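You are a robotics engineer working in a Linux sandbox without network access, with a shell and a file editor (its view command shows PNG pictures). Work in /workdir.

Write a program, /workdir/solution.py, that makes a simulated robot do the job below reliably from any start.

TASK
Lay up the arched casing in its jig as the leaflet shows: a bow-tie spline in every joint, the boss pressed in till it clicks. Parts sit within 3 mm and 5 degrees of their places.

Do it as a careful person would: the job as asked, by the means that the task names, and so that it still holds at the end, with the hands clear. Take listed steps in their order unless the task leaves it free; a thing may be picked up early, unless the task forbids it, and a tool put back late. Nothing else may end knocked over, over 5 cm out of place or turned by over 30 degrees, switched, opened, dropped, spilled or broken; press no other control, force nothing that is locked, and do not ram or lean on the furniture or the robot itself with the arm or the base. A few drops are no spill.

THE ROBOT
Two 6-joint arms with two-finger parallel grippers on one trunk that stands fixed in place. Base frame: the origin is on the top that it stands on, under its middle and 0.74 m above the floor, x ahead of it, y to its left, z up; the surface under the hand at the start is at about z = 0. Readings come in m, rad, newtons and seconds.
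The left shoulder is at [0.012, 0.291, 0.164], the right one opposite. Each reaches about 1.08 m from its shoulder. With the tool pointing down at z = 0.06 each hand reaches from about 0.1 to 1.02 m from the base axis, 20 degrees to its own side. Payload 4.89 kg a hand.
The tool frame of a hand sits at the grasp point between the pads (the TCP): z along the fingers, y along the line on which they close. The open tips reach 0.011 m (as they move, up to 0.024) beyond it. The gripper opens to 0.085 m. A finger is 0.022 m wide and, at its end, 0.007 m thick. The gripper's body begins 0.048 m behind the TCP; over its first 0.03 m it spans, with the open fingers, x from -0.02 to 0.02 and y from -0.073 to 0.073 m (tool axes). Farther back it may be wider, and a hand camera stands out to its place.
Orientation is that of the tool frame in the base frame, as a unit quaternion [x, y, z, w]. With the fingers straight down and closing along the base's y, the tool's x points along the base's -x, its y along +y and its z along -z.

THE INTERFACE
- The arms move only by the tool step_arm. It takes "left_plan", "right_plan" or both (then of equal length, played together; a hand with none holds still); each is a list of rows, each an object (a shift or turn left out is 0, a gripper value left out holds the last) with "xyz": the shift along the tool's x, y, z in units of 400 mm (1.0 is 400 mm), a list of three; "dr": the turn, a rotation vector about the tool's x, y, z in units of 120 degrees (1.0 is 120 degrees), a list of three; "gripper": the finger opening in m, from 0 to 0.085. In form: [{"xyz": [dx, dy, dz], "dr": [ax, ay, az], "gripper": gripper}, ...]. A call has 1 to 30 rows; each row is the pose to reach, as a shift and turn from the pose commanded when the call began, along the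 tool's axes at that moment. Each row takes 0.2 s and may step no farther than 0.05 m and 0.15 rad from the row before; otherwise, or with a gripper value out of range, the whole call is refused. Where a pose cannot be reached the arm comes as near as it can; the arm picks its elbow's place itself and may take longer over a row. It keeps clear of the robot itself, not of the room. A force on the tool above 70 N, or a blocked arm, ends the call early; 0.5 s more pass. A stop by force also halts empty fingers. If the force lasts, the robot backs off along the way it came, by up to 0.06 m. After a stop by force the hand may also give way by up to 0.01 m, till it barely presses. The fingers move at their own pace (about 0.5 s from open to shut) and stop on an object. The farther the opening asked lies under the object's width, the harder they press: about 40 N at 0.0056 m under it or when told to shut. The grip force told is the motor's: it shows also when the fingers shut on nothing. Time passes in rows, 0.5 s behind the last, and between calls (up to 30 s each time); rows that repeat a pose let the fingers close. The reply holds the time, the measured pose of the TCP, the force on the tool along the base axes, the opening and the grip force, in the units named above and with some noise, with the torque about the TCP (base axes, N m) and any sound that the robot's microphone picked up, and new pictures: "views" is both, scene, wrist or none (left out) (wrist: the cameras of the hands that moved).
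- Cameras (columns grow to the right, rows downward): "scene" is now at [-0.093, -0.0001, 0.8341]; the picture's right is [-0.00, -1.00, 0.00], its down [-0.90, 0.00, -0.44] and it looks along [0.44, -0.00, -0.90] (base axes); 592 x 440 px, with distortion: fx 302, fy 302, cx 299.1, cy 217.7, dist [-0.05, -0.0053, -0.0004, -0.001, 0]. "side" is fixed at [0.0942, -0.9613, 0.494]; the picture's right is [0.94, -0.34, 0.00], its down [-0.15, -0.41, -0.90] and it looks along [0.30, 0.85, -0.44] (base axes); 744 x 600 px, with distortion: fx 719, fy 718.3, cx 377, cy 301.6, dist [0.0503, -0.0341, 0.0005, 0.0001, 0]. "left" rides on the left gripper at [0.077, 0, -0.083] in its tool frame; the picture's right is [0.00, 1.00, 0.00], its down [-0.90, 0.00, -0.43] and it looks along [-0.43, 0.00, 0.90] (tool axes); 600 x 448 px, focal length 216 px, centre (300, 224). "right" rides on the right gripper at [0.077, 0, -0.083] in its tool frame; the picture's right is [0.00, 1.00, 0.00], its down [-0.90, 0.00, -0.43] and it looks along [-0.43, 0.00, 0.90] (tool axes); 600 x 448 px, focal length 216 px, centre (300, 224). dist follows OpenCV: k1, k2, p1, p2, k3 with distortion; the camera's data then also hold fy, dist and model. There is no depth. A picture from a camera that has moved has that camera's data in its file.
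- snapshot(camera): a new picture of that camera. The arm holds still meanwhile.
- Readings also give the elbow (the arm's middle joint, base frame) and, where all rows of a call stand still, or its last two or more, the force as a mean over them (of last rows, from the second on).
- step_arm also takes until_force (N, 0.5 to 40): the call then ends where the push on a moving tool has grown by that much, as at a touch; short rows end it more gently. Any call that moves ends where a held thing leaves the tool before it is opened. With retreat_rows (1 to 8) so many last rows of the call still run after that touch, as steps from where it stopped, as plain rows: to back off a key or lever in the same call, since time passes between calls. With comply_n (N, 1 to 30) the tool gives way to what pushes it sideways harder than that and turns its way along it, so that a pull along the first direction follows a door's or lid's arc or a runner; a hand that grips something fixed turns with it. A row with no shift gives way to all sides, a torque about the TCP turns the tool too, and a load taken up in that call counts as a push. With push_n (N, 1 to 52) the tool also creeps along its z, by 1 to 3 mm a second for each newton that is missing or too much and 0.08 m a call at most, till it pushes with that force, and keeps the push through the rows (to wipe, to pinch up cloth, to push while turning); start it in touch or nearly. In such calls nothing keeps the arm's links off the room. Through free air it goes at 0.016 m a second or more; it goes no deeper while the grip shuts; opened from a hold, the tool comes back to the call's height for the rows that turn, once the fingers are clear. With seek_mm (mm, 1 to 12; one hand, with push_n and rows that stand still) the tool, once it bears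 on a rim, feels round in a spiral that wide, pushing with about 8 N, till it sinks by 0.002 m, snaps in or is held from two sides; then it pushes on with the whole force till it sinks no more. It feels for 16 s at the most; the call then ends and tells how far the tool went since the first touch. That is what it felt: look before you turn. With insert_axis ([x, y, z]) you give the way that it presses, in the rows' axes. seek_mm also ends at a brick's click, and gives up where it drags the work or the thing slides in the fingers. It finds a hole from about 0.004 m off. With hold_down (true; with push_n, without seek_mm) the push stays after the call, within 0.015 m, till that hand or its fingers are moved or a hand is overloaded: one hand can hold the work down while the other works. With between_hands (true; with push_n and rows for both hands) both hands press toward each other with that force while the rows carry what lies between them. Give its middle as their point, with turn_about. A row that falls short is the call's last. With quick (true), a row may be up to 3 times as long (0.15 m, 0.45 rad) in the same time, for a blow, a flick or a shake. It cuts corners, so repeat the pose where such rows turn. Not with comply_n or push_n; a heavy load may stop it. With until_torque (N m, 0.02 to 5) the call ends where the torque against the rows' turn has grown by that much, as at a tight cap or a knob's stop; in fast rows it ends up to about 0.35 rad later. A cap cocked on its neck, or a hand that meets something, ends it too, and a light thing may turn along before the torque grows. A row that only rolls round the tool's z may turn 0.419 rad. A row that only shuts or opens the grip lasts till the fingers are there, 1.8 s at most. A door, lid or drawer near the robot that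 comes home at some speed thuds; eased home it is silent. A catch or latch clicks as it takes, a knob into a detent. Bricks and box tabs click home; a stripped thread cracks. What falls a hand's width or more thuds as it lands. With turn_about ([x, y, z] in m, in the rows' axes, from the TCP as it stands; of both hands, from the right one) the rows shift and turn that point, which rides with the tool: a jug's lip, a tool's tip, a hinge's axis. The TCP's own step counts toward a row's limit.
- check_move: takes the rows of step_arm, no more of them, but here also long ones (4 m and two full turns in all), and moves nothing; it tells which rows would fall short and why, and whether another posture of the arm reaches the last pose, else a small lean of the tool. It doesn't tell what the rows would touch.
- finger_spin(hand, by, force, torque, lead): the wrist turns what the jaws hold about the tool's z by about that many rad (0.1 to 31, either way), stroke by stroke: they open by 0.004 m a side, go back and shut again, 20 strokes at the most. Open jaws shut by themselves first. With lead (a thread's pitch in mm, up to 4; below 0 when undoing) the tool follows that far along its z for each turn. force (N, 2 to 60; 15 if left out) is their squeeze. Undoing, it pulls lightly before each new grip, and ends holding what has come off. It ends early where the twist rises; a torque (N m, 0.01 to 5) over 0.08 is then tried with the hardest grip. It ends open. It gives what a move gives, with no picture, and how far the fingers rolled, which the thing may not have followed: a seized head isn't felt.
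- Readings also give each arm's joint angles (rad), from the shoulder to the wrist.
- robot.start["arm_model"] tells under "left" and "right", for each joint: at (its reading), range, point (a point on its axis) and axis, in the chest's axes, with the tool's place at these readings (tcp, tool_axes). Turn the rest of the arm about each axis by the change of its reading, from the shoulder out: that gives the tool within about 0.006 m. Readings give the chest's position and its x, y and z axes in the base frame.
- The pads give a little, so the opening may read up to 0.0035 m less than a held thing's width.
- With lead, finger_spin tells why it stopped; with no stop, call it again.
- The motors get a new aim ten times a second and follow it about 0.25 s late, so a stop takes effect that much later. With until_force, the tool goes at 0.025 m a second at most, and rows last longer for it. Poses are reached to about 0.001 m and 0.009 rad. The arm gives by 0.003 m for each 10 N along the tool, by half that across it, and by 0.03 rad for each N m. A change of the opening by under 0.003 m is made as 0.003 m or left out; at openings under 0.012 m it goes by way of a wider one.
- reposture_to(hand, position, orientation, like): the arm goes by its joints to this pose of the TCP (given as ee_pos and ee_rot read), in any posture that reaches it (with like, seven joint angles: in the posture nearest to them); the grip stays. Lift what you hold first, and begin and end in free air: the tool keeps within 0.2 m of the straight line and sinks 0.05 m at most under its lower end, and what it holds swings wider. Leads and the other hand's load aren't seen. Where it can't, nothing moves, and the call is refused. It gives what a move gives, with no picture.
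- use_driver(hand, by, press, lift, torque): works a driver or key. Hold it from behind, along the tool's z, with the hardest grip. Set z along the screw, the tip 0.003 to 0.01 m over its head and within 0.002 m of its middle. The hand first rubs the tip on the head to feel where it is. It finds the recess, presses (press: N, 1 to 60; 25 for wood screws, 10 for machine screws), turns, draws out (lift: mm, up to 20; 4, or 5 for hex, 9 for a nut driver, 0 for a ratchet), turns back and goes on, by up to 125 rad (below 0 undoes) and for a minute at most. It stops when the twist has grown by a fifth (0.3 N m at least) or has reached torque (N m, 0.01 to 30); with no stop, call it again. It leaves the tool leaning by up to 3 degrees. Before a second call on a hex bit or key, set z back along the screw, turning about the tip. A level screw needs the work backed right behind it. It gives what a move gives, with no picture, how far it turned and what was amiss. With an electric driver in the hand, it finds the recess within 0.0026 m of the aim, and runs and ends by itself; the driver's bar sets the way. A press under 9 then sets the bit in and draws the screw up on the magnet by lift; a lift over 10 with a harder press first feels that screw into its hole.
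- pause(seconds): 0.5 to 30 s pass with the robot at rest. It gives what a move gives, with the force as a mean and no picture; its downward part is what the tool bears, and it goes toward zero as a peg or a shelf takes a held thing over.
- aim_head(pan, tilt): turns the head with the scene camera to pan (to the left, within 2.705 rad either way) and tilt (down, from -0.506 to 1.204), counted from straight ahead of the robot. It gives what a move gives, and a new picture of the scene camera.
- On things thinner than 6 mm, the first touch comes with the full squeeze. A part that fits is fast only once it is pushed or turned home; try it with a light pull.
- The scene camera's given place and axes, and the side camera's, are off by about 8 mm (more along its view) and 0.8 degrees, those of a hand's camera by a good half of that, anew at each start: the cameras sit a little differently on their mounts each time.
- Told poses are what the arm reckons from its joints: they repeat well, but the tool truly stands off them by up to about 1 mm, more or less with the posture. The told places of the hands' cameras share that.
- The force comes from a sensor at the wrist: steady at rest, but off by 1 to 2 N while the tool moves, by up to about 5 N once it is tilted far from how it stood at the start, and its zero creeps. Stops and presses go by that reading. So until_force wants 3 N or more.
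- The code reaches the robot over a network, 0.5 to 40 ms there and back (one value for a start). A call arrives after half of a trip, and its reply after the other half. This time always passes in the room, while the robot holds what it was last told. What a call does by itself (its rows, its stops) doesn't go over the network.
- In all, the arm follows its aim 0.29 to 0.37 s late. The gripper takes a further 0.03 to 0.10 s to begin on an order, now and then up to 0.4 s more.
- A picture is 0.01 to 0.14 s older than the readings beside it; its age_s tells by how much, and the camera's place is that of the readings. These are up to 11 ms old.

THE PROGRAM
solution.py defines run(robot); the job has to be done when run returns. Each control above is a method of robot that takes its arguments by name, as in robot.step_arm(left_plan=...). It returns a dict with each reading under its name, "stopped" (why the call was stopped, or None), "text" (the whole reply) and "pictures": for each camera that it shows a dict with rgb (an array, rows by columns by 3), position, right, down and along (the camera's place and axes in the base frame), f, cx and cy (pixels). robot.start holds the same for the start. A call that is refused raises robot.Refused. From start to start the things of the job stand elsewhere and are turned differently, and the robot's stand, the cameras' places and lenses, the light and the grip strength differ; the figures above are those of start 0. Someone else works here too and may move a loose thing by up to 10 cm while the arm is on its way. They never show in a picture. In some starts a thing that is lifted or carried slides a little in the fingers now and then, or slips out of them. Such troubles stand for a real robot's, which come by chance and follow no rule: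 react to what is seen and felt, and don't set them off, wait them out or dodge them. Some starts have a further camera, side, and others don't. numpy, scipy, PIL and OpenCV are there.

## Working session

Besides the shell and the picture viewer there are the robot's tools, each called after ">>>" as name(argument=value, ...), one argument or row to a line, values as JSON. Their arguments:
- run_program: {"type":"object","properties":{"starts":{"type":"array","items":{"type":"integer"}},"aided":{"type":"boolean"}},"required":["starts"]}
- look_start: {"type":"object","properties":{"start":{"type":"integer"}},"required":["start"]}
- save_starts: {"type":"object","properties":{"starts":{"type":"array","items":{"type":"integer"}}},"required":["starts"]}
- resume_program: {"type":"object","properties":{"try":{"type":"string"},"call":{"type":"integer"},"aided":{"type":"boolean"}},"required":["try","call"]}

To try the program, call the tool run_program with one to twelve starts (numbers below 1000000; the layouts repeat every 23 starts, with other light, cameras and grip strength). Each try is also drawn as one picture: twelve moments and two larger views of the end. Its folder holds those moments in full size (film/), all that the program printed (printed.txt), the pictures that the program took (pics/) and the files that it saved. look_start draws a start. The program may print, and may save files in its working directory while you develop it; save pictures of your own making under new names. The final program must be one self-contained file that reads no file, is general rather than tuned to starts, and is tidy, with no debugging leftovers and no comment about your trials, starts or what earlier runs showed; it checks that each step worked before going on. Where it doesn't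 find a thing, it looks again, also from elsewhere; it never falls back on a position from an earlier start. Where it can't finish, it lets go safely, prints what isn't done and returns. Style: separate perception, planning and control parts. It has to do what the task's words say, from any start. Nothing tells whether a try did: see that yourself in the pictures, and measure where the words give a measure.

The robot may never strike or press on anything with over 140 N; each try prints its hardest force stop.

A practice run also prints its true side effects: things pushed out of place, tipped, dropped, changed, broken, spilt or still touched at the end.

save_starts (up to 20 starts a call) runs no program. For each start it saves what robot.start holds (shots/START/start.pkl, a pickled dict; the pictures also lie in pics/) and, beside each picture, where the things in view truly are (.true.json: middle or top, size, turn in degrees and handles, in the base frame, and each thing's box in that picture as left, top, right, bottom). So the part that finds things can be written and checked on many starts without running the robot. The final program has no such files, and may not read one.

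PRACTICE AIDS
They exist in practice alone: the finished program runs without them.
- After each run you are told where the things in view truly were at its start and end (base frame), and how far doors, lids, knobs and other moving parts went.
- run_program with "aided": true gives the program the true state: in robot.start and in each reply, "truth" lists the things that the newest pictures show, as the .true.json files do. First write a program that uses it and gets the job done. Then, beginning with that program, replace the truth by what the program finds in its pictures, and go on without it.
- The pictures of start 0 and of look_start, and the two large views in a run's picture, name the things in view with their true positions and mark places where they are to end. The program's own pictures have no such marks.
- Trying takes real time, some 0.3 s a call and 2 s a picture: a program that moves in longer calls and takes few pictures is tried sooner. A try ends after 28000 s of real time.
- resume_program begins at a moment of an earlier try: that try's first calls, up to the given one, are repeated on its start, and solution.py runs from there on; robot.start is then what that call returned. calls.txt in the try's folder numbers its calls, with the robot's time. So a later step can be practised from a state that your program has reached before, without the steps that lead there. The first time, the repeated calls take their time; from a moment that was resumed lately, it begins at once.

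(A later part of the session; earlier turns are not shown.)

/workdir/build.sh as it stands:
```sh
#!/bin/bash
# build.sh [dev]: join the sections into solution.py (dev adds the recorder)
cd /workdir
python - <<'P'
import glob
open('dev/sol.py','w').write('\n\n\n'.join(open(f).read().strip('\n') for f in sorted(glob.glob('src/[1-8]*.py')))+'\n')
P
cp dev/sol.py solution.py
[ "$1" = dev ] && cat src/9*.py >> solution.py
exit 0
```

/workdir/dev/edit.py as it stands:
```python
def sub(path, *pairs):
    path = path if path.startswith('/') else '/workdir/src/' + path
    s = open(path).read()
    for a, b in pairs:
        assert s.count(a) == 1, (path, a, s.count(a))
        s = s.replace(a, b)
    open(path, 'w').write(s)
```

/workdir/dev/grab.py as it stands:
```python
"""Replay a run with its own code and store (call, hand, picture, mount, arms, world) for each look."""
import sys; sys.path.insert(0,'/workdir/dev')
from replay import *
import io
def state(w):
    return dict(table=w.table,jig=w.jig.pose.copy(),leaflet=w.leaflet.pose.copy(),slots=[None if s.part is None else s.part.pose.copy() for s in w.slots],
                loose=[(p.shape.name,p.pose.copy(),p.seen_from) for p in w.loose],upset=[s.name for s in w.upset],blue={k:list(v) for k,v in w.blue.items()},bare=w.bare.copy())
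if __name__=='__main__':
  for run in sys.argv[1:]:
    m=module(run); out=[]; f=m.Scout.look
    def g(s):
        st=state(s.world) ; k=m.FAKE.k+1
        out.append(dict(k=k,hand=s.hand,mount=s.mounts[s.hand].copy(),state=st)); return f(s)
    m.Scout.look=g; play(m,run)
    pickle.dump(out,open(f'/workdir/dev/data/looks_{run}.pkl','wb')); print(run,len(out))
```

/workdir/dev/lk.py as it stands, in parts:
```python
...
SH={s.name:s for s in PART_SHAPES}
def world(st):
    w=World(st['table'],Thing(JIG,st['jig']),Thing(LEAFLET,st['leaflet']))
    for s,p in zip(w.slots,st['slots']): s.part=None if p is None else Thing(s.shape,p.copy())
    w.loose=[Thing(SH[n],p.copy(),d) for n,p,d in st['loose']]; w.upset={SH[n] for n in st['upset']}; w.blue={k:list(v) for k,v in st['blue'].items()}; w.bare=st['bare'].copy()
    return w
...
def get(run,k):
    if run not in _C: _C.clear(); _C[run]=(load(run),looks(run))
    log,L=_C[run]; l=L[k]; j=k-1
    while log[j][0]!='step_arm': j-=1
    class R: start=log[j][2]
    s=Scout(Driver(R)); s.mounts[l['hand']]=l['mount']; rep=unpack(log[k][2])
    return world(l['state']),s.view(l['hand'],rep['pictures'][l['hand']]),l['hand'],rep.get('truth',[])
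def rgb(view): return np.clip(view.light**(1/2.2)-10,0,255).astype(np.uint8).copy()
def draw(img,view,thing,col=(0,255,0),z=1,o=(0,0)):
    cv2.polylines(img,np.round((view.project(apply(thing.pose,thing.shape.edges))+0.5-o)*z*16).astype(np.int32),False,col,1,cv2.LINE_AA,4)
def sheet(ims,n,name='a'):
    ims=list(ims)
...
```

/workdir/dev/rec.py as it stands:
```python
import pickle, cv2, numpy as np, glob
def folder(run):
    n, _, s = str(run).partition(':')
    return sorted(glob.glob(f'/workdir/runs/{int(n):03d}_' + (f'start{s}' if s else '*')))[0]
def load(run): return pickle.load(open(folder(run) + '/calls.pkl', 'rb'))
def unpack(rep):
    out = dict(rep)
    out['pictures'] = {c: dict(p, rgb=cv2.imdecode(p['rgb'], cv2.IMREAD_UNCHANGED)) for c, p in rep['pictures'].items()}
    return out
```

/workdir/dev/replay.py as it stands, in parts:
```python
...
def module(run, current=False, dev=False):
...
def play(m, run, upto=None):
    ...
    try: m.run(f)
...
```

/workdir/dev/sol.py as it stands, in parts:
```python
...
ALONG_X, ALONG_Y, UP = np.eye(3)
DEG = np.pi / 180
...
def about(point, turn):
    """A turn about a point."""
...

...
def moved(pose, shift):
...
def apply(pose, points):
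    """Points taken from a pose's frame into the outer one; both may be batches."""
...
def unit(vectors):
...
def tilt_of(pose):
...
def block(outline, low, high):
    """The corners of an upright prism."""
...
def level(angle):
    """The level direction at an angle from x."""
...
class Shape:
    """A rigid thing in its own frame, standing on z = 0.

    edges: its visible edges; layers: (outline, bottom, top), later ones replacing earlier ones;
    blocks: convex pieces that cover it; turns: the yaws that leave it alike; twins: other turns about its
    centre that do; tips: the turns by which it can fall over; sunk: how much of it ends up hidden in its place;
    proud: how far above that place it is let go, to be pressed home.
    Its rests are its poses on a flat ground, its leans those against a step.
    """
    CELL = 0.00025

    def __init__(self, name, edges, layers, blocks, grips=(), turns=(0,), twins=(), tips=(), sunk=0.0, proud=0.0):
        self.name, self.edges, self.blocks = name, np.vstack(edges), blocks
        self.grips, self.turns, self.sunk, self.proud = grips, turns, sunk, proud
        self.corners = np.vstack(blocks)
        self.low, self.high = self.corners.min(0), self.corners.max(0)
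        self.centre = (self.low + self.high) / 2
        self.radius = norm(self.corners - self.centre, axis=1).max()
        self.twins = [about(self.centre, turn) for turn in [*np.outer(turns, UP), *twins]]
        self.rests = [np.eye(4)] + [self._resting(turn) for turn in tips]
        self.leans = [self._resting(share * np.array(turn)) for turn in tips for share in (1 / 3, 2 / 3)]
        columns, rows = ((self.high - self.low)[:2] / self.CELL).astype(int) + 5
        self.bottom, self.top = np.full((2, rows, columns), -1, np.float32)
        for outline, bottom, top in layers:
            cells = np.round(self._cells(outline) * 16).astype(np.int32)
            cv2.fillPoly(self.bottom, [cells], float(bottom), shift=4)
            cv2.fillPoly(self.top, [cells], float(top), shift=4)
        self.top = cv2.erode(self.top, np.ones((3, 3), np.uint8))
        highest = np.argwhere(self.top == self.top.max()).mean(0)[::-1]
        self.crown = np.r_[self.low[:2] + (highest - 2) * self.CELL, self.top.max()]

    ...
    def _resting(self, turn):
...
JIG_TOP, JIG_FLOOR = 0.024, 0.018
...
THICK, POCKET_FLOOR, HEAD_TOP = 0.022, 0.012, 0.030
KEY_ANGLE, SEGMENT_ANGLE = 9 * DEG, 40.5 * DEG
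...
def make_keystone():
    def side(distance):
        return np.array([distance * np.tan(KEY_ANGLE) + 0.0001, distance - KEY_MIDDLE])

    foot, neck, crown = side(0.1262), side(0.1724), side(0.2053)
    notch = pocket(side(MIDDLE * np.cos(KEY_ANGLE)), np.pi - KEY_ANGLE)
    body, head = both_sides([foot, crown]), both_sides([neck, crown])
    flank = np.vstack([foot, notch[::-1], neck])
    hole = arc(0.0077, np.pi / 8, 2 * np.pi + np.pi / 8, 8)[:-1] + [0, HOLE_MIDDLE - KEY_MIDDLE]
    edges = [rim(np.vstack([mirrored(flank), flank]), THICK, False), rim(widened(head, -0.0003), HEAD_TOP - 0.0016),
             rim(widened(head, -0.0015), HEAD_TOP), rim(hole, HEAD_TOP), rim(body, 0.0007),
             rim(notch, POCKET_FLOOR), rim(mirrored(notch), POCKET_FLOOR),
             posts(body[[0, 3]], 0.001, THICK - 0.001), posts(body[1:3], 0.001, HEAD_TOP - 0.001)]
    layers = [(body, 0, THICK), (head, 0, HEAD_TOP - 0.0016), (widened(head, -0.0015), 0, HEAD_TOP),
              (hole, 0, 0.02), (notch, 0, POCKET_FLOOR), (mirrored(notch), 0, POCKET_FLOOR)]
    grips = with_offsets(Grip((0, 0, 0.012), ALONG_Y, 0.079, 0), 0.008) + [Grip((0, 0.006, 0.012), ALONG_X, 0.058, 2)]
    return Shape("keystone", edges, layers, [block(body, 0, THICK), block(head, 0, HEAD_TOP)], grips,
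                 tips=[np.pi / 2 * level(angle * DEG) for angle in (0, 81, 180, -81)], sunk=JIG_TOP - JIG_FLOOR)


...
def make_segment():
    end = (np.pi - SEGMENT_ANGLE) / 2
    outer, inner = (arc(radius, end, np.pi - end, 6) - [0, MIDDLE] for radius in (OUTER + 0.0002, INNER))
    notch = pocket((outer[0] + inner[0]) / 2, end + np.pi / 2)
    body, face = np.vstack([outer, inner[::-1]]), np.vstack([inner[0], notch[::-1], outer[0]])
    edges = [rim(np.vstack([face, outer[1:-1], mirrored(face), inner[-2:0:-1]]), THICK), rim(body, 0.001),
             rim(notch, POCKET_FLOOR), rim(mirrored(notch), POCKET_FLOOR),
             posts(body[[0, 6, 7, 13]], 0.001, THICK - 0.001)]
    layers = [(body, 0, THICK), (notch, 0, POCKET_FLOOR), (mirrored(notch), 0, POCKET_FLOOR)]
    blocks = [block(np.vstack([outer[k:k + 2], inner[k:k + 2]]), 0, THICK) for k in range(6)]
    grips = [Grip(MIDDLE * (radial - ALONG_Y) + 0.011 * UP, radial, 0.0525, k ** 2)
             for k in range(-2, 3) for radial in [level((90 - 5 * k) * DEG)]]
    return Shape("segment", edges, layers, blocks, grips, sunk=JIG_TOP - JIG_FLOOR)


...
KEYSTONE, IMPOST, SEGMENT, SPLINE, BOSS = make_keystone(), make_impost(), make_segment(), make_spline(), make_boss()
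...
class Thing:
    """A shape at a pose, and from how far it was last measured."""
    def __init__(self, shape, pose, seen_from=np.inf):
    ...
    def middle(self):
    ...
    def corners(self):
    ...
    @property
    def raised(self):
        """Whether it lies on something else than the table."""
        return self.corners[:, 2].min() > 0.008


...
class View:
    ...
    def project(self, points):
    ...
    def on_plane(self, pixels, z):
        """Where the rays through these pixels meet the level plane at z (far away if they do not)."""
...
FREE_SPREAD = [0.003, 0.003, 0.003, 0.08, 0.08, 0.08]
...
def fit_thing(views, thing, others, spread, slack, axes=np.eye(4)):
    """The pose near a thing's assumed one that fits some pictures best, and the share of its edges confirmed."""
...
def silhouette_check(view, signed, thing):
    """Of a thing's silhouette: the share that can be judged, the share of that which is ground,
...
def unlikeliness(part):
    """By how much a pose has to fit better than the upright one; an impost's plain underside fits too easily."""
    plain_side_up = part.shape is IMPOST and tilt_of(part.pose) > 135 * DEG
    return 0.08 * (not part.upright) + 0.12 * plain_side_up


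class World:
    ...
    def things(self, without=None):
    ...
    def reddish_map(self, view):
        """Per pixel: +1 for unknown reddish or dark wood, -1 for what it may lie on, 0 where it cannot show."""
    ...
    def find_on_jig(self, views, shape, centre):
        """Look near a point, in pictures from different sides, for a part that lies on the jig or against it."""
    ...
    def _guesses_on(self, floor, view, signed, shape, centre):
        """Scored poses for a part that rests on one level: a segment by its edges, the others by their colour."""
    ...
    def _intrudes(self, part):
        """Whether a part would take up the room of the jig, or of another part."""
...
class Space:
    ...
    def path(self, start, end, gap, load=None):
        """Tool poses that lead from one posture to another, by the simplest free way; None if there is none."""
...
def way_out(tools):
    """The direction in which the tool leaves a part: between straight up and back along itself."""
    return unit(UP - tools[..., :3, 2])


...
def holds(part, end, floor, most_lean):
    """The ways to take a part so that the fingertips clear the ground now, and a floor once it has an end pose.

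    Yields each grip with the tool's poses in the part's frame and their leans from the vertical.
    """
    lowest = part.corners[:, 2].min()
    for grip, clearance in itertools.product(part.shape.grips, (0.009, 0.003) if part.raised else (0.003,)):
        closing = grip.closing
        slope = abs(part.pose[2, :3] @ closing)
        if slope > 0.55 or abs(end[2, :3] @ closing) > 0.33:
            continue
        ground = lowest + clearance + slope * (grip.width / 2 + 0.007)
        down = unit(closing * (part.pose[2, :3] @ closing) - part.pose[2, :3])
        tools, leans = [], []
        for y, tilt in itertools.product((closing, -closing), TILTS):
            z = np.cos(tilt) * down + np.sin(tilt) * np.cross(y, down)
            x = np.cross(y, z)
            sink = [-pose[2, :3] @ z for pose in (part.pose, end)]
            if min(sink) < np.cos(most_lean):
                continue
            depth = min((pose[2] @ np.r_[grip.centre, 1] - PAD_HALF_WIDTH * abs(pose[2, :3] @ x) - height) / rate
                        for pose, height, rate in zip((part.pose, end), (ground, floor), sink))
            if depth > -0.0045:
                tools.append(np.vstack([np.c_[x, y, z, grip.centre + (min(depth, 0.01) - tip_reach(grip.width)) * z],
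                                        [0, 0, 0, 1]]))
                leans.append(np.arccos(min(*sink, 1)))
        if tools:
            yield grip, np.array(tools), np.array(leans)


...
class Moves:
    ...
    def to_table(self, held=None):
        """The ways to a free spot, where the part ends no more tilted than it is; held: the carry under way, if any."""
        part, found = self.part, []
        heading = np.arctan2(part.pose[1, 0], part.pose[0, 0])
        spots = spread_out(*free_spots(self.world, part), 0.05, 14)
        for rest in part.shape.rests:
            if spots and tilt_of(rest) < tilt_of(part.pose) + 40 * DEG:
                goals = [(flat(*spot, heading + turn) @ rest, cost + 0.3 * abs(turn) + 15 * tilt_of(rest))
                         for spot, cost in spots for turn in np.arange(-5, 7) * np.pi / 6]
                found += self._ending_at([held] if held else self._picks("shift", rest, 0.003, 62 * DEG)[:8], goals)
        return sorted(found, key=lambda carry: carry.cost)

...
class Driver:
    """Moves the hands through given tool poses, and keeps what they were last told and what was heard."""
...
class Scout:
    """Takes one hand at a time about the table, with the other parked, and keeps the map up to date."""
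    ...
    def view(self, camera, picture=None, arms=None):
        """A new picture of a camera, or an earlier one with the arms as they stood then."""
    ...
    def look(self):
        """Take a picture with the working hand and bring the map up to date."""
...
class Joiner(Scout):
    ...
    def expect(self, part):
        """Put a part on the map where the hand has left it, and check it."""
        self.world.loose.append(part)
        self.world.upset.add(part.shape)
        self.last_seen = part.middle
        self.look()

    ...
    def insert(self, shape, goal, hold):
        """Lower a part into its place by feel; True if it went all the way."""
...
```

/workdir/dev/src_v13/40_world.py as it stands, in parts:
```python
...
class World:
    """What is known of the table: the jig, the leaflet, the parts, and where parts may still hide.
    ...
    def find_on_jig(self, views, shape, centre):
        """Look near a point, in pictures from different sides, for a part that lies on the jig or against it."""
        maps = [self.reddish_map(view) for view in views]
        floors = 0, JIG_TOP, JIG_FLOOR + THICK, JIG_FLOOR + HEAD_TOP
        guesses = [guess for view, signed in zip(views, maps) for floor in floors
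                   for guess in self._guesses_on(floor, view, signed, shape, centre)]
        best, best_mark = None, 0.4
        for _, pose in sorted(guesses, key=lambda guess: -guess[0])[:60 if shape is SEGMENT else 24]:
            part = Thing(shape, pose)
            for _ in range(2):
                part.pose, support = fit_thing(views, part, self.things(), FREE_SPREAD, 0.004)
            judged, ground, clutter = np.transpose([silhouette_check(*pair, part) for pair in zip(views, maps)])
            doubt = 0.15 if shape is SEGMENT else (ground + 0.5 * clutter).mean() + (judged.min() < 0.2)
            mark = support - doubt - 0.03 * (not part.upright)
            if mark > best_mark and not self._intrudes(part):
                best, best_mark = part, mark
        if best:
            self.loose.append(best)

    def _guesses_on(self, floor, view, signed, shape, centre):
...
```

```bash
cd /workdir/dev; cat > t_lean.py <<'E'
from lk import *
import time
run='16:50'
_,v1,_,_=get(run,49); w,v2,h,t=get(run,51); shape=KEYSTONE
views=[v1,v2]; maps=[w.reddish_map(v) for v in views]; centre=np.array([0.42,-0.325,0.024])
gs=[g for v,m in zip(views,maps) for f in (0,JIG_TOP,0.04,0.048) for g in w._guesses_on(f,v,m,shape,centre)]
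print(len(gs))
for sc,pose in sorted(gs,key=lambda g:-g[0])[:24]:
    part=Thing(shape,pose); t0=np.degrees(tilt_of(pose))
    for _ in range(2): part.pose,s=fit_thing(views,part,w.things(),FREE_SPREAD,0.004)
    j,g,c=np.transpose([silhouette_check(*p,part) for p in zip(views,maps)])
    print(round(sc,2),round(t0),(part.middle*1000).round(),round(np.degrees(tilt_of(part.pose))),round(np.degrees(np.arctan2(part.pose[1,0],part.pose[0,0]))),round(s,2),j.round(2),g.round(2),c.round(2),w._intrudes(part))
sheet([np.repeat(((m+1)*127).astype(np.uint8)[...,None],3,2) for m in maps],2)
E
python t_lean.py
```

```text
298
0.94 60 [ 406. -371.   31.] 64 4 0.32 [1. 1.] [0.16 0.07] [0.29 0.08] False
0.93 30 [ 414. -371.   27.] 30 15 0.39 [1. 1.] [0.1  0.04] [0.21 0.21] False
0.9 0 [ 409. -371.   37.] 10 24 0.48 [1. 1.] [0.13 0.1 ] [0.02 0.03] False
0.89 30 [ 411. -374.   35.] 30 25 0.35 [1. 1.] [0.13 0.07] [0.3  0.05] False
0.89 30 [ 417. -355.   33.] 31 128 0.32 [1. 1.] [0.18 0.04] [0.14 0.31] True
0.88 0 [ 416. -371.   13.] 7 19 0.41 [1. 1.] [0.11 0.01] [0.26 0.28] True
0.86 30 [ 416. -370.   26.] 28 21 0.31 [1. 1.] [0.1  0.03] [0.25 0.28] True
0.86 0 [ 406. -367.   37.] 10 23 0.4 [1. 1.] [0.15 0.11] [0.01 0.02] False
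0.85 30 [ 408. -376.   48.] 30 22 0.32 [1. 1.] [0.28 0.2 ] [0.25 0.05] False
0.85 30 [ 413. -367.   28.] 19 19 0.37 [1. 1.] [0.15 0.08] [0.18 0.1 ] True
0.85 30 [ 415. -373.   27.] 27 21 0.43 [1. 1.] [0.07 0.07] [0.2  0.26] False
0.83 0 [ 416. -374.   18.] 12 23 0.54 [1. 1.] [0.03 0.02] [0.22 0.27] True
0.82 90 [ 395. -368.   40.] 89 89 0.25 [1. 1.] [0.36 0.18] [0.28 0.2 ] False
0.81 30 [ 404. -371.   46.] 27 20 0.33 [1. 1.] [0.22 0.19] [0.1  0.02] False
0.81 90 [ 393. -370.   38.] 88 -82 0.26 [1. 1.] [0.36 0.16] [0.4  0.28] False
0.81 90 [ 400. -353.   45.] 90 -156 0.3 [1. 1.] [0.09 0.22] [0.11 0.32] True
0.8 90 [ 402. -377.   55.] 90 115 0.36 [1. 1.] [0.29 0.21] [0.34 0.15] False
0.8 0 [ 416. -362.   17.] 3 127 0.34 [1. 1.] [0.1  0.16] [0.16 0.45] True
0.8 30 [ 416. -373.   25.] 27 29 0.36 [1. 1.] [0.08 0.05] [0.28 0.34] True
0.8 90 [ 398. -379.   52.] 88 -56 0.29 [1. 1.] [0.3  0.23] [0.3  0.16] False
0.8 30 [ 398. -349.   57.] 34 -134 0.29 [1. 1.] [0.17 0.38] [0.14 0.33] False
0.8 30 [ 410. -355.   54.] 30 123 0.28 [1. 1.] [0.38 0.17] [0.18 0.02] False
0.79 90 [ 391. -369.   64.] 91 -74 0.36 [0.99 1.  ] [0.44 0.14] [0.31 0.32] False
0.79 60 [ 398. -366.   69.] 59 -57 0.33 [0.99 1.  ] [0.51 0.06] [0.24 0.2 ] False
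```

View /workdir/view/a.png

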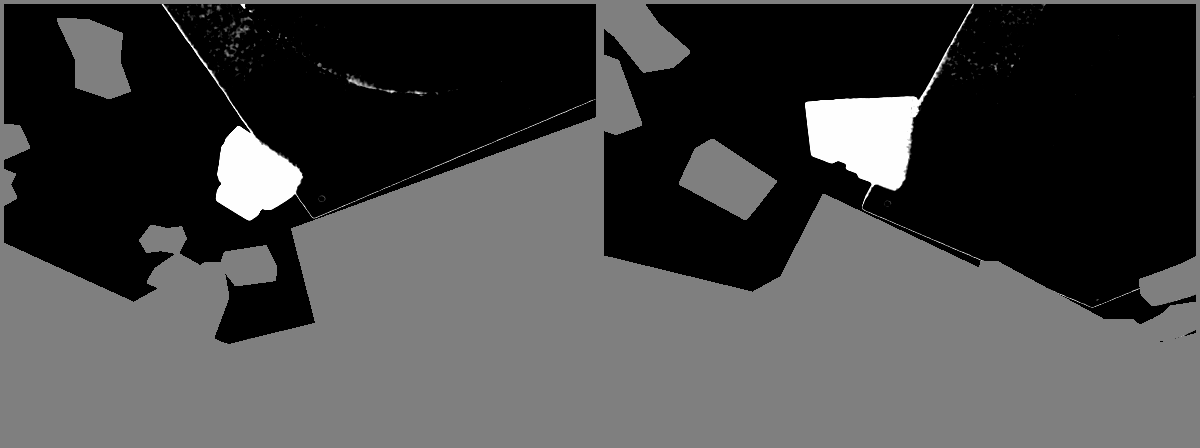

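```bash
cd /workdir/dev; cat > e1.py <<'E'
from edit import sub
sub('40_world.py', ('''        best, best_mark = None, 0.4
        for _, pose in sorted(guesses, key=lambda guess: -guess[0])[:60 if shape is SEGMENT else 24]:
            part = Thing(shape, pose)
            for _ in range(2):
                part.pose, support = fit_thing(views, part, self.things(), FREE_SPREAD, 0.004)
            judged, ground, clutter = np.transpose([silhouette_check(*pair, part) for pair in zip(views, maps)])
            doubt = 0.15 if shape is SEGMENT else (ground + 0.5 * clutter).mean() + (judged.min() < 0.2)
            mark = support - doubt - 0.03 * (not part.upright)
            if mark > best_mark and not self._intrudes(part):
                best, best_mark = part, mark
        if best:
            self.loose.append(best)
''', '''        found = [self._fit_freely(views, maps, Thing(shape, pose))
                 for _, pose in sorted(guesses, key=lambda guess: -guess[0])[:60 if shape is SEGMENT else 24]]
        if not found:
            return
        # An edge fit reaches only a few degrees far, so the best few are shaken and fitted again.
        found, random = sorted(found, key=lambda pair: -pair[0])[:4], np.random.default_rng(0)
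        for k in list(range(len(found))) * 20:
            part = found[k][1]
            shaken = about(part.middle, random.normal(0, 0.13, 3)) @ moved(part.pose, random.normal(0, 0.003, 3))
            found[k] = max(found[k], self._fit_freely(views, maps, Thing(shape, shaken)), key=lambda pair: pair[0])
        mark, part = max(found, key=lambda pair: pair[0])
        if mark > 0.4:
            self.loose.append(part)

    def _fit_freely(self, views, maps, part):
        """How well a part explains some pictures once it is fitted to them at any tilt, and the part."""
        for _ in range(2):
            part.pose, support = fit_thing(views, part, self.things(), FREE_SPREAD, 0.004)
        judged, ground, clutter = np.transpose([silhouette_check(*pair, part) for pair in zip(views, maps)])
        doubt = 0.15 if part.shape is SEGMENT else (ground + 0.5 * clutter).mean() + (judged.min() < 0.2)
        return support - doubt - 0.03 * (not part.upright) - 0.4 * self._intrudes(part), part
'''))
E
python e1.py; cd ..; ./build.sh dev; cd dev; ls data; cat > t_onjig2.py <<'E'
"""Re-run every find_on_jig call of some recorded runs with the current code."""
import sys, time; sys.path.insert(0,'/workdir/dev')
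from replay import *
from grab import state
import os
def collect(run):
    fn=f'/workdir/dev/data/onjig_{run}.pkl'
    if not os.path.exists(fn):
        m=module(run); out=[]; f=m.World.find_on_jig; look=m.Scout.look; L=[]
        def lk(s):
            L.append(dict(k=m.FAKE.k+1,hand=s.hand,mount=s.mounts[s.hand].copy())); return look(s)
        def g(w,views,shape,*c):
            st=state(w); n=len(w.loose); f(w,views,shape,*c)
            out.append(dict(looks=L[-len(views):],state=st,shape=shape.name,centre=c[0] if c else None,old=w.loose[-1].pose if len(w.loose)>n else None))
        m.World.find_on_jig=g; m.Scout.look=lk; play(m,run); pickle.dump(out,open(fn,'wb'))
    return pickle.load(open(fn,'rb'))
if __name__=='__main__':
    for r in sys.argv[1:]: print(r,len(collect(r)),flush=True)
E
grep -l "on jig" ../runs/01[2-6]*/log.txt | while read f; do echo $f $(grep -c "on jig" $f) $(grep "on jig" $f | grep -vc False); done
```

```text
10_10.pkl
10_11.pkl
10_12.pkl
10_13.pkl
10_14.pkl
10_15.pkl
10_16.pkl
10_5.pkl
10_6.pkl
10_7.pkl
10_8.pkl
10_9.pkl
9_0.pkl
9_1.pkl
9_3.pkl
9_4.pkl
looks_12:12.pkl
looks_12:14.pkl
looks_12:16.pkl
looks_12:19.pkl
looks_13:0.pkl
looks_13:12.pkl
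looks_13:16.pkl
looks_13:20.pkl
looks_13:3.pkl
looks_13:7.pkl
looks_14:29.pkl
looks_15:30.pkl
looks_15:31.pkl
looks_15:33.pkl
looks_16:50.pkl
../runs/012_start12/log.txt 4 4
../runs/012_start14/log.txt 2 2
../runs/012_start16/log.txt 1 1
../runs/012_start19/log.txt 7 6
../runs/013_start0/log.txt 4 2
../runs/013_start12/log.txt 5 4
../runs/013_start16/log.txt 9 3
../runs/013_start20/log.txt 5 2
../runs/013_start3/log.txt 4 2
../runs/013_start7/log.txt 8 3
../runs/014_start37/log.txt 1 1
../runs/014_start45/log.txt 1 1
../runs/015_start16/log.txt 8 5
../runs/015_start26/log.txt 2 2
../runs/015_start30/log.txt 1 1
../runs/015_start31/log.txt 74 2
../runs/015_start33/log.txt 9 4
../runs/015_start7/log.txt 1 0
../runs/016_start50/log.txt 12 2
../runs/016_start54/log.txt 1 1
../runs/016_start59/log.txt 90 2
../runs/016_start61/log.txt 1 1
```

```bash
cd /workdir/dev; (timeout 3000 python t_onjig2.py 13:0 13:12 13:16 13:20 13:3 13:7 14:37 14:45 15:31 > /tmp/c1.txt 2>&1 &) ; timeout 570 python t_onjig2.py 16:50 16:54 16:61 15:16 15:26 15:30 15:33; cat /tmp/c1.txt
```

```text
The casing is laid up, and the boss is home.
16:50 12
The casing is laid up, and the boss is home.
16:54 1
The casing is laid up, and the boss is home.
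16:61 1
The casing is laid up, and the boss is home.
15:16 8
The casing is laid up, and the boss is home.
15:26 2
Stopped: at the upper right segment, a part slipped out of the fingers.
Not done: upper right segment, lower left segment, upper left segment, bottom right spline, middle right spline, top right spline, bottom left spline, middle left spline, top left spline, boss.
15:30 1
Stopped: at the bottom left spline, the fingers did not shut on the part.
Not done: bottom left spline, middle left spline, top left spline, boss.
15:33 9
The casing is laid up, and the boss is home.
13:0 4
Stopped: at the upper right segment, a part slipped out of the fingers.
Not done: upper right segment, lower left segment, upper left segment, bottom right spline, middle right spline, top right spline, bottom left spline, middle left spline, top left spline, boss.
13:12 5
Stopped: at the boss, no boss can be reached.
Not done: boss.
13:16 9
Stopped: at the boss, no boss can be reached.
Not done: boss.
13:20 5
The casing is laid up, and the boss is home.
13:3 4
Stopped: at the top left spline, no spline can be reached.
Not done: top left spline, boss.
13:7 8
The casing is laid up, and the boss is home.
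14:37 1
The casing is laid up, and the boss is home.
14:45 1
```

```bash
cd /workdir/dev; cat > t_onjig3.py <<'E'
from lk import *
import time, os
def view_of(log,l):
    j=l['k']-1
    while log[j][0]!='step_arm': j-=1
    class R: start=log[j][2]
    s=Scout(Driver(R)); s.mounts[l['hand']]=l['mount']; rep=unpack(log[l['k']][2])
    return s.view(l['hand'],rep['pictures'][l['hand']]),rep.get('truth',[])
def cases(run,most=14):
    log=load(run)
    for c in pickle.load(open(f'/workdir/dev/data/onjig_{run}.pkl','rb'))[:most]:
        vs=[view_of(log,l) for l in c['looks']]; w=world(c['state'])
        centre=c['centre'] if c['centre'] is not None else vs[-1][0].on_plane(np.array([[300,150.]]),JIG_TOP)[0]
        yield c,w,[v for v,_ in vs],vs[-1][1],centre
if __name__=='__main__':
  show=[]; marks=[]; f=World._fit_freely
  def g(*a): r=f(*a); marks.append(r[0]); return r
  World._fit_freely=g
  for run in sys.argv[2:]:
    for c,w,views,truth,centre in cases(run):
        shape=SH[c['shape']]; n=len(w.loose); t0=time.time(); marks.clear()
        w.find_on_jig(views,shape,centre); p=w.loose[-1] if len(w.loose)>n else None
        old=c['old'] is not None and Thing(shape,c['old'])
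        d=lambda p: f"{(p.middle*1000).round()} tilt {np.degrees(tilt_of(p.pose)):.0f}" if p else '-'
        tr=p and truth and min(truth,key=lambda x:norm(p.middle-x['centre']))
        print(run,c['looks'][-1]['k'],shape.name,f"{time.time()-t0:.0f}s first {max(marks[:-80] or [0]):.2f} best {max(marks or [0]):.2f}",d(p),'| old',d(old),'| true',(np.round(np.array(tr['centre'])*1000),tr['tilt']) if tr else '',flush=True)
        if p:
            v=views[-1]; cc=np.clip(v.project(p.middle[None])[0].astype(int),60,v.size-60); im=cv2.resize(rgb(v)[cc[1]-60:cc[1]+60,cc[0]-60:cc[0]+60],(180,180)); draw(im,v,p,z=1.5,o=cc-60)
            cv2.putText(im,f"{run}#{c['looks'][-1]['k']}",(2,12),0,0.4,(255,255,255)); show.append(im)
  sheet(show,7,sys.argv[1])
E
sleep 120; cat /tmp/c1.txt | tail -2; (python t_onjig3.py b 13:0 13:12 13:16 13:20 13:3 13:7 14:37 14:45 > /tmp/c2.txt 2>&1 &); timeout 450 python t_onjig3.py a 16:50 16:54 16:61 15:16 15:26 15:30 15:33
```

```text
Not done: boss.
15:31 74
16:50 51 keystone 8s first 0.35 best 0.74 [ 412. -372.   28.] tilt 20 | old - | true 
16:50 71 keystone 6s first 0.36 best 0.41 [ 398. -366.   21.] tilt 36 | old - | true 
16:50 75 keystone 7s first 0.40 best 0.78 [ 410. -372.   29.] tilt 20 | old - | true 
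16:50 79 keystone 0s first 0.00 best 0.00 - | old - | true 
16:50 83 keystone 0s first 0.00 best 0.00 - | old - | true 
16:50 133 keystone 7s first 0.40 best 0.73 [ 411. -372.   28.] tilt 20 | old - | true 
16:50 137 keystone 9s first 0.24 best 0.72 [ 411. -372.   29.] tilt 20 | old - | true 
16:50 141 keystone 0s first 0.00 best 0.00 - | old - | true 
16:50 149 keystone 0s first 0.00 best 0.00 - | old - | true 
16:50 203 keystone 6s first 0.16 best 0.29 - | old - | true 
16:50 207 keystone 9s first 0.44 best 0.74 [ 411. -372.   28.] tilt 20 | old [ 410. -368.   24.] tilt 28 | true 
16:50 225 keystone 9s first 0.74 best 0.74 [ 411. -371.   28.] tilt 20 | old [ 411. -371.   28.] tilt 20 | true 
16:54 349 spline 5s first 0.53 best 0.65 [ 400. -102.   46.] tilt 81 | old [ 399. -102.   44.] tilt 31 | true 
16:61 87 impost 8s first 0.77 best 0.78 [431. -80.  34.] tilt 0 | old [431. -80.  34.] tilt 0 | true 
15:16 71 impost 6s first 0.83 best 0.83 [ 294. -130.   35.] tilt 0 | old [ 294. -130.   35.] tilt 0 | true (array([ 294., -131.,   35.]), 0)
15:16 290 spline 5s first 0.72 best 0.72 [348. 116.  35.] tilt 88 | old [348. 116.  36.] tilt 88 | true (array([348., 116.,  34.]), 90)
15:16 416 spline 6s first 0.72 best 0.72 [420. 120.  52.] tilt 1 | old [420. 120.  52.] tilt 1 | true (array([420., 120.,  52.]), 0)
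15:16 430 spline 6s first 0.65 best 0.66 [322. 141.  37.] tilt 88 | old [322. 141.  37.] tilt 88 | true (array([320., 142.,  34.]), 90)
15:16 444 spline 4s first -0.29 best -0.29 - | old - | true 
15:16 470 spline 5s first -1.49 best -0.47 - | old - | true 
15:16 474 spline 5s first -0.25 best -0.05 - | old - | true 
15:16 478 spline 6s first 0.76 best 0.76 [300. 271.  34.] tilt 82 | old [300. 271.  34.] tilt 82 | true (array([300., 272.,  34.]), 90)
15:26 70 impost 6s first 0.87 best 0.87 [207. -60.  34.] tilt 2 | old [207. -60.  34.] tilt 2 | true (array([208., -60.,  35.]), 0)
15:26 159 segment 10s first 0.71 best 0.71 [314. 249.  34.] tilt 1 | old [314. 249.  34.] tilt 1 | true (array([315., 249.,  35.]), 0)
15:30 131 segment 12s first 0.66 best 0.66 [346.  24.  46.] tilt 26 | old [346.  24.  46.] tilt 25 | true (array([346.,  25.,  46.]), 25)
15:33 70 impost 6s first -0.42 best -0.08 - | old - | true 
15:33 296 spline 1s first 0.00 best 0.00 - | old - | true 
15:33 317 spline 3s first -0.58 best -0.22 - | old - | true 
15:33 321 spline 6s first -0.14 best -0.03 - | old - | true 
15:33 325 spline 6s first -0.03 best 0.27 - | old - | true 
15:33 329 spline 5s first 0.64 best 0.67 [258. 227.  51.] tilt 1 | old [258. 227.  51.] tilt 0 | true (array([257., 227.,  52.]), 0)
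15:33 406 spline 4s first 0.63 best 0.76 [260. 224.  52.] tilt 1 | old [260. 224.  52.] tilt 1 | true (array([260., 224.,  52.]), 0)
15:33 543 spline 6s first 0.61 best 0.64 [256. 221.  54.] tilt 85 | old [260. 221.  66.] tilt 72 | true (array([255., 220.,  50.]), 90)
15:33 587 spline 7s first 0.65 best 0.70 [254. 222.  52.] tilt 98 | old [261. 219.  56.] tilt 83 | true (array([254., 221.,  50.]), 90)
```

```bash
sleep 20; cat /tmp/c2.txt; cd /workdir/dev; timeout 300 python t_onjig3.py c 15:31
```

```text
13:0 244 spline 5s first -0.26 best -0.20 - | old - | true 
13:0 265 spline 5s first 0.74 best 0.75 [ 207. -112.   38.] tilt 0 | old [ 207. -112.   38.] tilt 2 | true (array([ 207., -112.,   36.]), 0)
13:0 278 spline 5s first 0.74 best 0.75 [262.  75.  35.] tilt 93 | old [262.  75.  36.] tilt 93 | true (array([262.,  74.,  34.]), 90)
13:0 375 boss 5s first 0.07 best 0.55 [ 244. -138.   44.] tilt 49 | old - | true (array([ 256., -184.,   42.]), 0)
13:12 106 impost 2s first 0.00 best 0.00 - | old - | true 
13:12 126 impost 12s first 0.86 best 0.86 [235. -77.  35.] tilt 1 | old [235. -77.  35.] tilt 1 | true (array([236., -77.,  35.]), 0)
13:12 158 segment 11s first 0.73 best 0.73 [ 311. -177.   33.] tilt 6 | old [ 311. -177.   33.] tilt 6 | true (array([ 312., -177.,   33.]), 8)
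13:12 191 segment 12s first 0.72 best 0.72 [361. -58.  43.] tilt 19 | old [448. -78.   9.] tilt 8 | true (array([362., -58.,  43.]), 20)
13:12 436 segment 11s first 0.70 best 0.70 [ 413. -109.   48.] tilt 30 | old [ 413. -109.   48.] tilt 30 | true (array([ 413., -109.,   48.]), 30)
13:16 164 segment 12s first 0.23 best 0.29 - | old - | true 
13:16 320 spline 6s first 0.15 best 0.17 - | old - | true 
13:16 347 spline 7s first 0.75 best 0.76 [360. -49.  66.] tilt 0 | old - | true (array([360., -49.,  66.]), 0)
13:16 351 spline 6s first 0.53 best 0.55 [360. -49.  66.] tilt 0 | old - | true (array([360., -49.,  66.]), 0)
13:16 355 spline 6s first -0.02 best 0.09 - | old - | true 
13:16 359 spline 4s first -0.19 best 0.24 - | old - | true 
13:16 416 spline 6s first 0.59 best 0.71 [360. -49.  67.] tilt 3 | old [363. -51.  63.] tilt 4 | true (array([360., -49.,  66.]), 0)
13:16 429 spline 6s first 0.61 best 0.79 [ 424. -101.   37.] tilt 1 | old [ 424. -101.   36.] tilt 9 | true (array([ 423., -101.,   36.]), 180)
13:16 459 boss 5s first 0.31 best 0.32 - | old [492. -82.  11.] tilt 66 | true 
13:20 266 spline 6s first -0.11 best 0.40 [425.  44.  56.] tilt 61 | old - | true (array([415.,  43.,  66.]), 0)
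13:20 290 spline 5s first -0.61 best -0.34 - | old - | true 
13:20 294 spline 5s first 0.02 best 0.10 - | old - | true 
13:20 298 spline 6s first 0.64 best 0.73 [415.  41.  64.] tilt 0 | old [415.  41.  64.] tilt 1 | true (array([415.,  43.,  66.]), 0)
13:20 378 boss 6s first 0.62 best 0.84 [524.  58.  16.] tilt 133 | old [522.  59.  13.] tilt 94 | true (array([524.,  59.,  15.]), 134)
13:3 70 impost 6s first 0.77 best 0.78 [ 237. -100.   31.] tilt 8 | old [ 237. -100.   31.] tilt 8 | true (array([237., -99.,  33.]), 7)
13:3 171 segment 12s first 0.75 best 0.75 [396. 149.  33.] tilt 8 | old [396. 149.  33.] tilt 8 | true (array([396., 149.,  33.]), 8)
13:3 328 boss 5s first -0.23 best -0.02 - | old - | true 
13:3 366 boss 5s first -0.58 best -0.48 - | old - | true 
13:7 112 segment 10s first 0.23 best 0.25 - | old - | true 
13:7 139 segment 13s first 0.08 best 0.08 - | old - | true 
13:7 143 segment 10s first 0.27 best 0.31 - | old - | true 
15:31 190 spline 6s first 0.15 best 0.28 - | old - | true 
15:31 215 spline 6s first 0.64 best 0.65 [ 240. -124.   52.] tilt 0 | old - | true (array([ 241., -124.,   52.]), 0)
15:31 219 spline 7s first 0.48 best 0.49 [ 241. -124.   52.] tilt 0 | old - | true (array([ 241., -124.,   52.]), 0)
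15:31 223 spline 6s first -0.09 best -0.04 - | old - | true 
15:31 227 spline 5s first 0.13 best 0.22 - | old - | true 
15:31 268 spline 6s first 0.66 best 0.67 [ 240. -124.   53.] tilt 1 | old - | true (array([ 241., -124.,   52.]), 0)
15:31 288 spline 6s first 0.44 best 0.65 [ 240. -123.   51.] tilt 0 | old - | true (array([ 241., -124.,   52.]), 0)
15:31 292 spline 6s first 0.19 best 0.19 - | old - | true 
15:31 296 spline 5s first -0.03 best -0.01 - | old - | true 
15:31 300 spline 5s first 0.17 best 0.20 - | old - | true 
15:31 359 spline 4s first 0.78 best 0.79 [ 241. -123.   50.] tilt 0 | old [ 241. -123.   51.] tilt 1 | true (array([ 241., -124.,   52.]), 0)
15:31 372 spline 5s first 0.74 best 0.74 [ 244. -126.   51.] tilt 1 | old [ 244. -126.   51.] tilt 0 | true (array([ 245., -126.,   52.]), 0)
15:31 503 boss 5s first -0.23 best -0.23 - | old - | true 
15:31 551 boss 5s first 0.31 best 0.41 [446.  14.  53.] tilt 33 | old - | true (array([447.,  13.,  58.]), 180)
```

View /workdir/view/a.png

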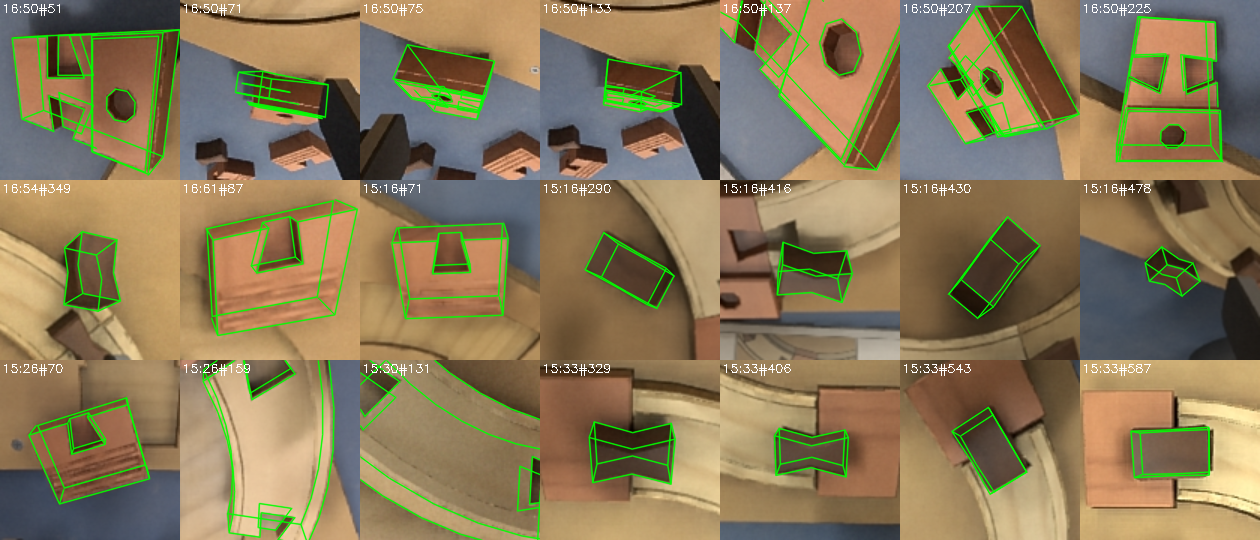

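```bash
cd /workdir/dev; sed -i 's/if mark > 0.4:\(\s*\)$/if mark > 0.57:/' ../src/40_world.py; grep -n "mark > " ../src/40_world.py; ../build.sh dev; sed -i 's/def cases(run,most=14)/def cases(run,most=int(os.environ.get("MOST",14)))/; s/\[:most\]/[int(os.environ.get("FROM",0)):most]/' t_onjig3.py; FROM=12 MOST=34 timeout 500 python t_onjig3.py c 15:31; tail -8 /tmp/c2.txt
```

```text
160:            if mark > 0.45 and plain and blob[view.outline(part.blocks) > 0].any():
209:        if mark > 0.57:
15:31 503 boss 5s first -0.23 best -0.23 - | old - | true 
15:31 551 boss 6s first 0.31 best 0.41 - | old - | true 
15:31 573 boss 5s first 0.20 best 0.22 - | old - | true 
15:31 577 boss 6s first 0.57 best 0.57 [448.  13.  56.] tilt 40 | old - | true (array([447.,  13.,  58.]), 180)
15:31 581 boss 6s first 0.67 best 0.68 [447.  14.  60.] tilt 179 | old - | true (array([447.,  13.,  58.]), 180)
15:31 585 boss 5s first -0.52 best -0.38 - | old - | true 
15:31 628 boss 4s first -0.22 best 0.14 - | old - | true 
15:31 632 boss 6s first 0.55 best 0.55 - | old - | true 
15:31 636 boss 5s first 0.53 best 0.55 - | old - | true 
15:31 640 boss 5s first -0.34 best 0.03 - | old - | true 
15:31 690 boss 4s first -0.30 best 0.09 - | old - | true 
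15:31 694 boss 6s first 0.18 best 0.43 - | old - | true 
15:31 698 boss 6s first 0.56 best 0.56 - | old - | true 
15:31 702 boss 0s first 0.00 best 0.00 - | old - | true 
15:31 770 boss 4s first -0.02 best 0.21 - | old - | true 
15:31 774 boss 6s first 0.43 best 0.43 - | old - | true 
15:31 778 boss 7s first 0.29 best 0.29 - | old - | true 
15:31 782 boss 4s first -0.19 best -0.17 - | old - | true 
15:31 825 boss 4s first -0.46 best -0.27 - | old - | true 
15:31 829 boss 5s first 0.03 best 0.05 - | old - | true 
15:31 833 boss 5s first 0.54 best 0.60 [441.  19.  58.] tilt 90 | old - | true (array([447.,  13.,  58.]), 180)
15:31 837 boss 2s first -1.47 best -1.46 - | old - | true 
13:7 143 segment 10s first 0.27 best 0.31 - | old - | true 
13:7 147 segment 10s first 0.33 best 0.33 - | old - | true 
13:7 151 segment 12s first 0.74 best 0.74 [229. 140.  34.] tilt 0 | old [229. 140.  34.] tilt 0 | true (array([229., 141.,  35.]), 0)
13:7 189 segment 10s first 0.71 best 0.71 [312.  59.  34.] tilt 1 | old [312.  59.  34.] tilt 1 | true (array([313.,  58.,  35.]), 0)
13:7 332 spline 5s first -0.29 best -0.19 - | old - | true 
13:7 382 spline 6s first 0.69 best 0.70 [325. 139.  35.] tilt 4 | old [325. 139.  35.] tilt 4 | true (array([326., 140.,  36.]), 180)
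14:37 322 spline 5s first 0.79 best 0.79 [416. -65.  38.] tilt 84 | old [416. -65.  38.] tilt 84 | true 
14:45 175 segment 10s first 0.63 best 0.63 [243. 364.  25.] tilt 14 | old [243. 364.  25.] tilt 14 | true 
```

```bash
cd /workdir/dev; cat > e2.py <<'E'
from edit import sub
sub('40_world.py',
 ('if mark > 0.57:', 'if mark > 0.5:'),
 ('''    """By how much a pose has to fit better than the upright one; an impost's plain underside fits too easily."""
    plain_side_up = part.shape is IMPOST and tilt_of(part.pose) > 135 * DEG''',
  '''    """By how much a pose has to fit better than the upright one; a plain underside fits too easily."""
    plain_side_up = part.shape is not BOSS and tilt_of(part.pose) > 135 * DEG'''))
sub('10_shapes.py',
 ('''    centre that do; tips: the turns by which it can fall over; sunk: how much of it ends up hidden in its place;
    proud: how far above that place it is let go, to be pressed home.
    Its rests are its poses on a flat ground, its leans those against a step.''',
  '''    centre that do; tips: the turns by which it can fall over; topples: turns from which it falls back flat;
    sunk: how much of it ends up hidden in its place; proud: how far above that it is let go, to be pressed home.
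    Its rests are its poses on a flat ground, its leans those against a step.'''),
 ('''    def __init__(self, name, edges, layers, blocks, grips=(), turns=(0,), twins=(), tips=(), sunk=0.0, proud=0.0):''',
  '''    def __init__(self, name, edges, layers, blocks, grips=(), turns=(0,), twins=(), tips=(), topples=(),
                 sunk=0.0, proud=0.0):'''),
 ('''        columns, rows = ((self.high''', '''        self.topples = [self._resting(turn) for turn in topples]
        columns, rows = ((self.high'''),
 ('''    return Shape("keystone", edges, layers, [block(body, 0, THICK), block(head, 0, HEAD_TOP)], grips,
                 tips=[np.pi / 2 * level(angle * DEG) for angle in (0, 81, 180, -81)], sunk=JIG_TOP - JIG_FLOOR)''',
  '''    tips = [np.pi / 2 * level(angle * DEG) for angle in (0, 81, 180, -81)] + [170.5 * DEG * ALONG_X]
    return Shape("keystone", edges, layers, [block(body, 0, THICK), block(head, 0, HEAD_TOP)], grips,
                 tips=tips, sunk=JIG_TOP - JIG_FLOOR)'''),
 ('''    return Shape("segment", edges, layers, blocks, grips, sunk=JIG_TOP - JIG_FLOOR)''',
  '''    grips += [grip._replace(closing=UP, width=THICK) for grip in grips[::2]]
    sides = np.array([level(angle) for angle in (0, end, -end, np.pi - SEGMENT_ANGLE / 12, np.pi + SEGMENT_ANGLE / 12)])
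    return Shape("segment", edges, layers, blocks, grips, tips=[*(np.pi / 2 * sides), np.pi * ALONG_X],
                 topples=50 * DEG * sides, sunk=JIG_TOP - JIG_FLOOR)'''),
 ('''    def raised(self):
        """Whether it lies on something else than the table."""
        return self.corners[:, 2].min() > 0.008''',
  '''    def propped(self):
        """Whether it lies on, or leans against, something else than the table."""
        off_rest = min(abs(tilt_of(self.pose) - tilt_of(rest)) for rest in self.shape.rests)
        return self.corners[:, 2].min() > 0.008 or off_rest > 7 * DEG'''))
sub('50_plan.py',
 ('''    """The direction in which the tool leaves a part: between straight up and back along itself."""
    return unit(UP - tools[..., :3, 2])''',
  '''    """The direction in which the tool leaves a part: between straight up and back along itself, along its pads."""
    closing = tools[..., :3, 1]
    return unit(UP - closing[..., 2:] * closing - tools[..., :3, 2])'''),
 ('''        slope = abs(part.pose[2, :3] @ closing)
        if slope > 0.55 or abs(end[2, :3] @ closing) > 0.33:
            continue
        ground = lowest + clearance + slope * (grip.width / 2 + 0.007)
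''', '''        slopes = np.abs([pose[2, :3] @ closing for pose in (part.pose, end)])
        if slopes.max() > 0.65:
            continue
        grounds = [lowest + clearance, floor] + slopes * (grip.width / 2 + 0.007)
'''),
 ('zip((part.pose, end), (ground, floor), sink))', 'zip((part.pose, end), grounds, sink))'),
 ('''        for rest in part.shape.rests:
            if spots''', '''        for rest in part.shape.rests + part.shape.topples:
            if spots'''))
sub('70_job.py',
 ('''        """Put a part on the map where the hand has left it, and check it."""
        self.world.loose.append(part)
''', '''        """Put a part on the map where the hand has left it, unless it may have moved on, and check it."""
        if not part.propped:
            self.world.loose.append(part)
'''))
E
python e2.py; sed -i 's/\.raised\b/.propped/g' ../src/*.py *.py; grep -n "raised" ../src/*.py; ../build.sh dev; python - <<'E'
from sol import *
for s in (KEYSTONE,SEGMENT):
    for r in s.rests+s.topples:
        c=apply(r,s.corners); low=c[c[:,2]<0.0008]
        print(s.name,round(np.degrees(tilt_of(r))),len(low),(np.ptp(low,axis=0)*1000).round(1),(Thing(s,r).middle*1000).round(1), round(c[:,2].max()*1000))
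E
```

```text
../src/70_job.py:29:            raised = np.r_[start[:2], max(start[2], 0.33), start[3:]]
../src/70_job.py:31:            postures = sampled(hand, [start, raised, folded, PARKED])
keystone 0 8 [65.2 79.1  0. ] [ 0.   0.2 15. ] 30
keystone 90 4 [40.2 22.   0. ] [ 0.   0.  39.6] 79
keystone 90 8 [42.2 82.5  0. ] [ 0.  0. 26.] 64
keystone 90 8 [65.2 30.   0. ] [ 0.   0.  39.6] 79
keystone 90 8 [42.2 82.5  0. ] [ 0.  0. 26.] 64
keystone 170 4 [54.8 46.9  0.3] [ 0.   0.  13.7] 35
segment 0 24 [124.7  60.1   0. ] [ 0.  -3.9 11. ] 22
segment 90 4 [88.6 22.   0. ] [ 0.   0.  30.1] 60
segment 90 4 [38.7 56.6  0. ] [ 0.  0. 52.] 117
segment 90 4 [38.7 56.6  0. ] [ 0.  0. 52.] 117
segment 90 8 [22.5 23.2  0. ] [ 0.  0. 30.] 63
segment 90 8 [22.5 23.2  0. ] [ 0.  0. 30.] 63
segment 180 24 [124.7  60.1   0. ] [ 0.  0. 11.] 22
segment 50 2 [88.6  0.   0. ] [ 0.   0.  30.1] 60
segment 50 2 [18.1 49.   0. ] [ 0.   0.  46.9] 104
segment 50 2 [18.1 49.   0. ] [ 0.   0.  46.9] 104
segment 50 4 [21.2  1.2  0. ] [ 0.   0.  30.1] 62
segment 50 4 [21.2  1.2  0. ] [ 0.   0.  30.1] 62
```

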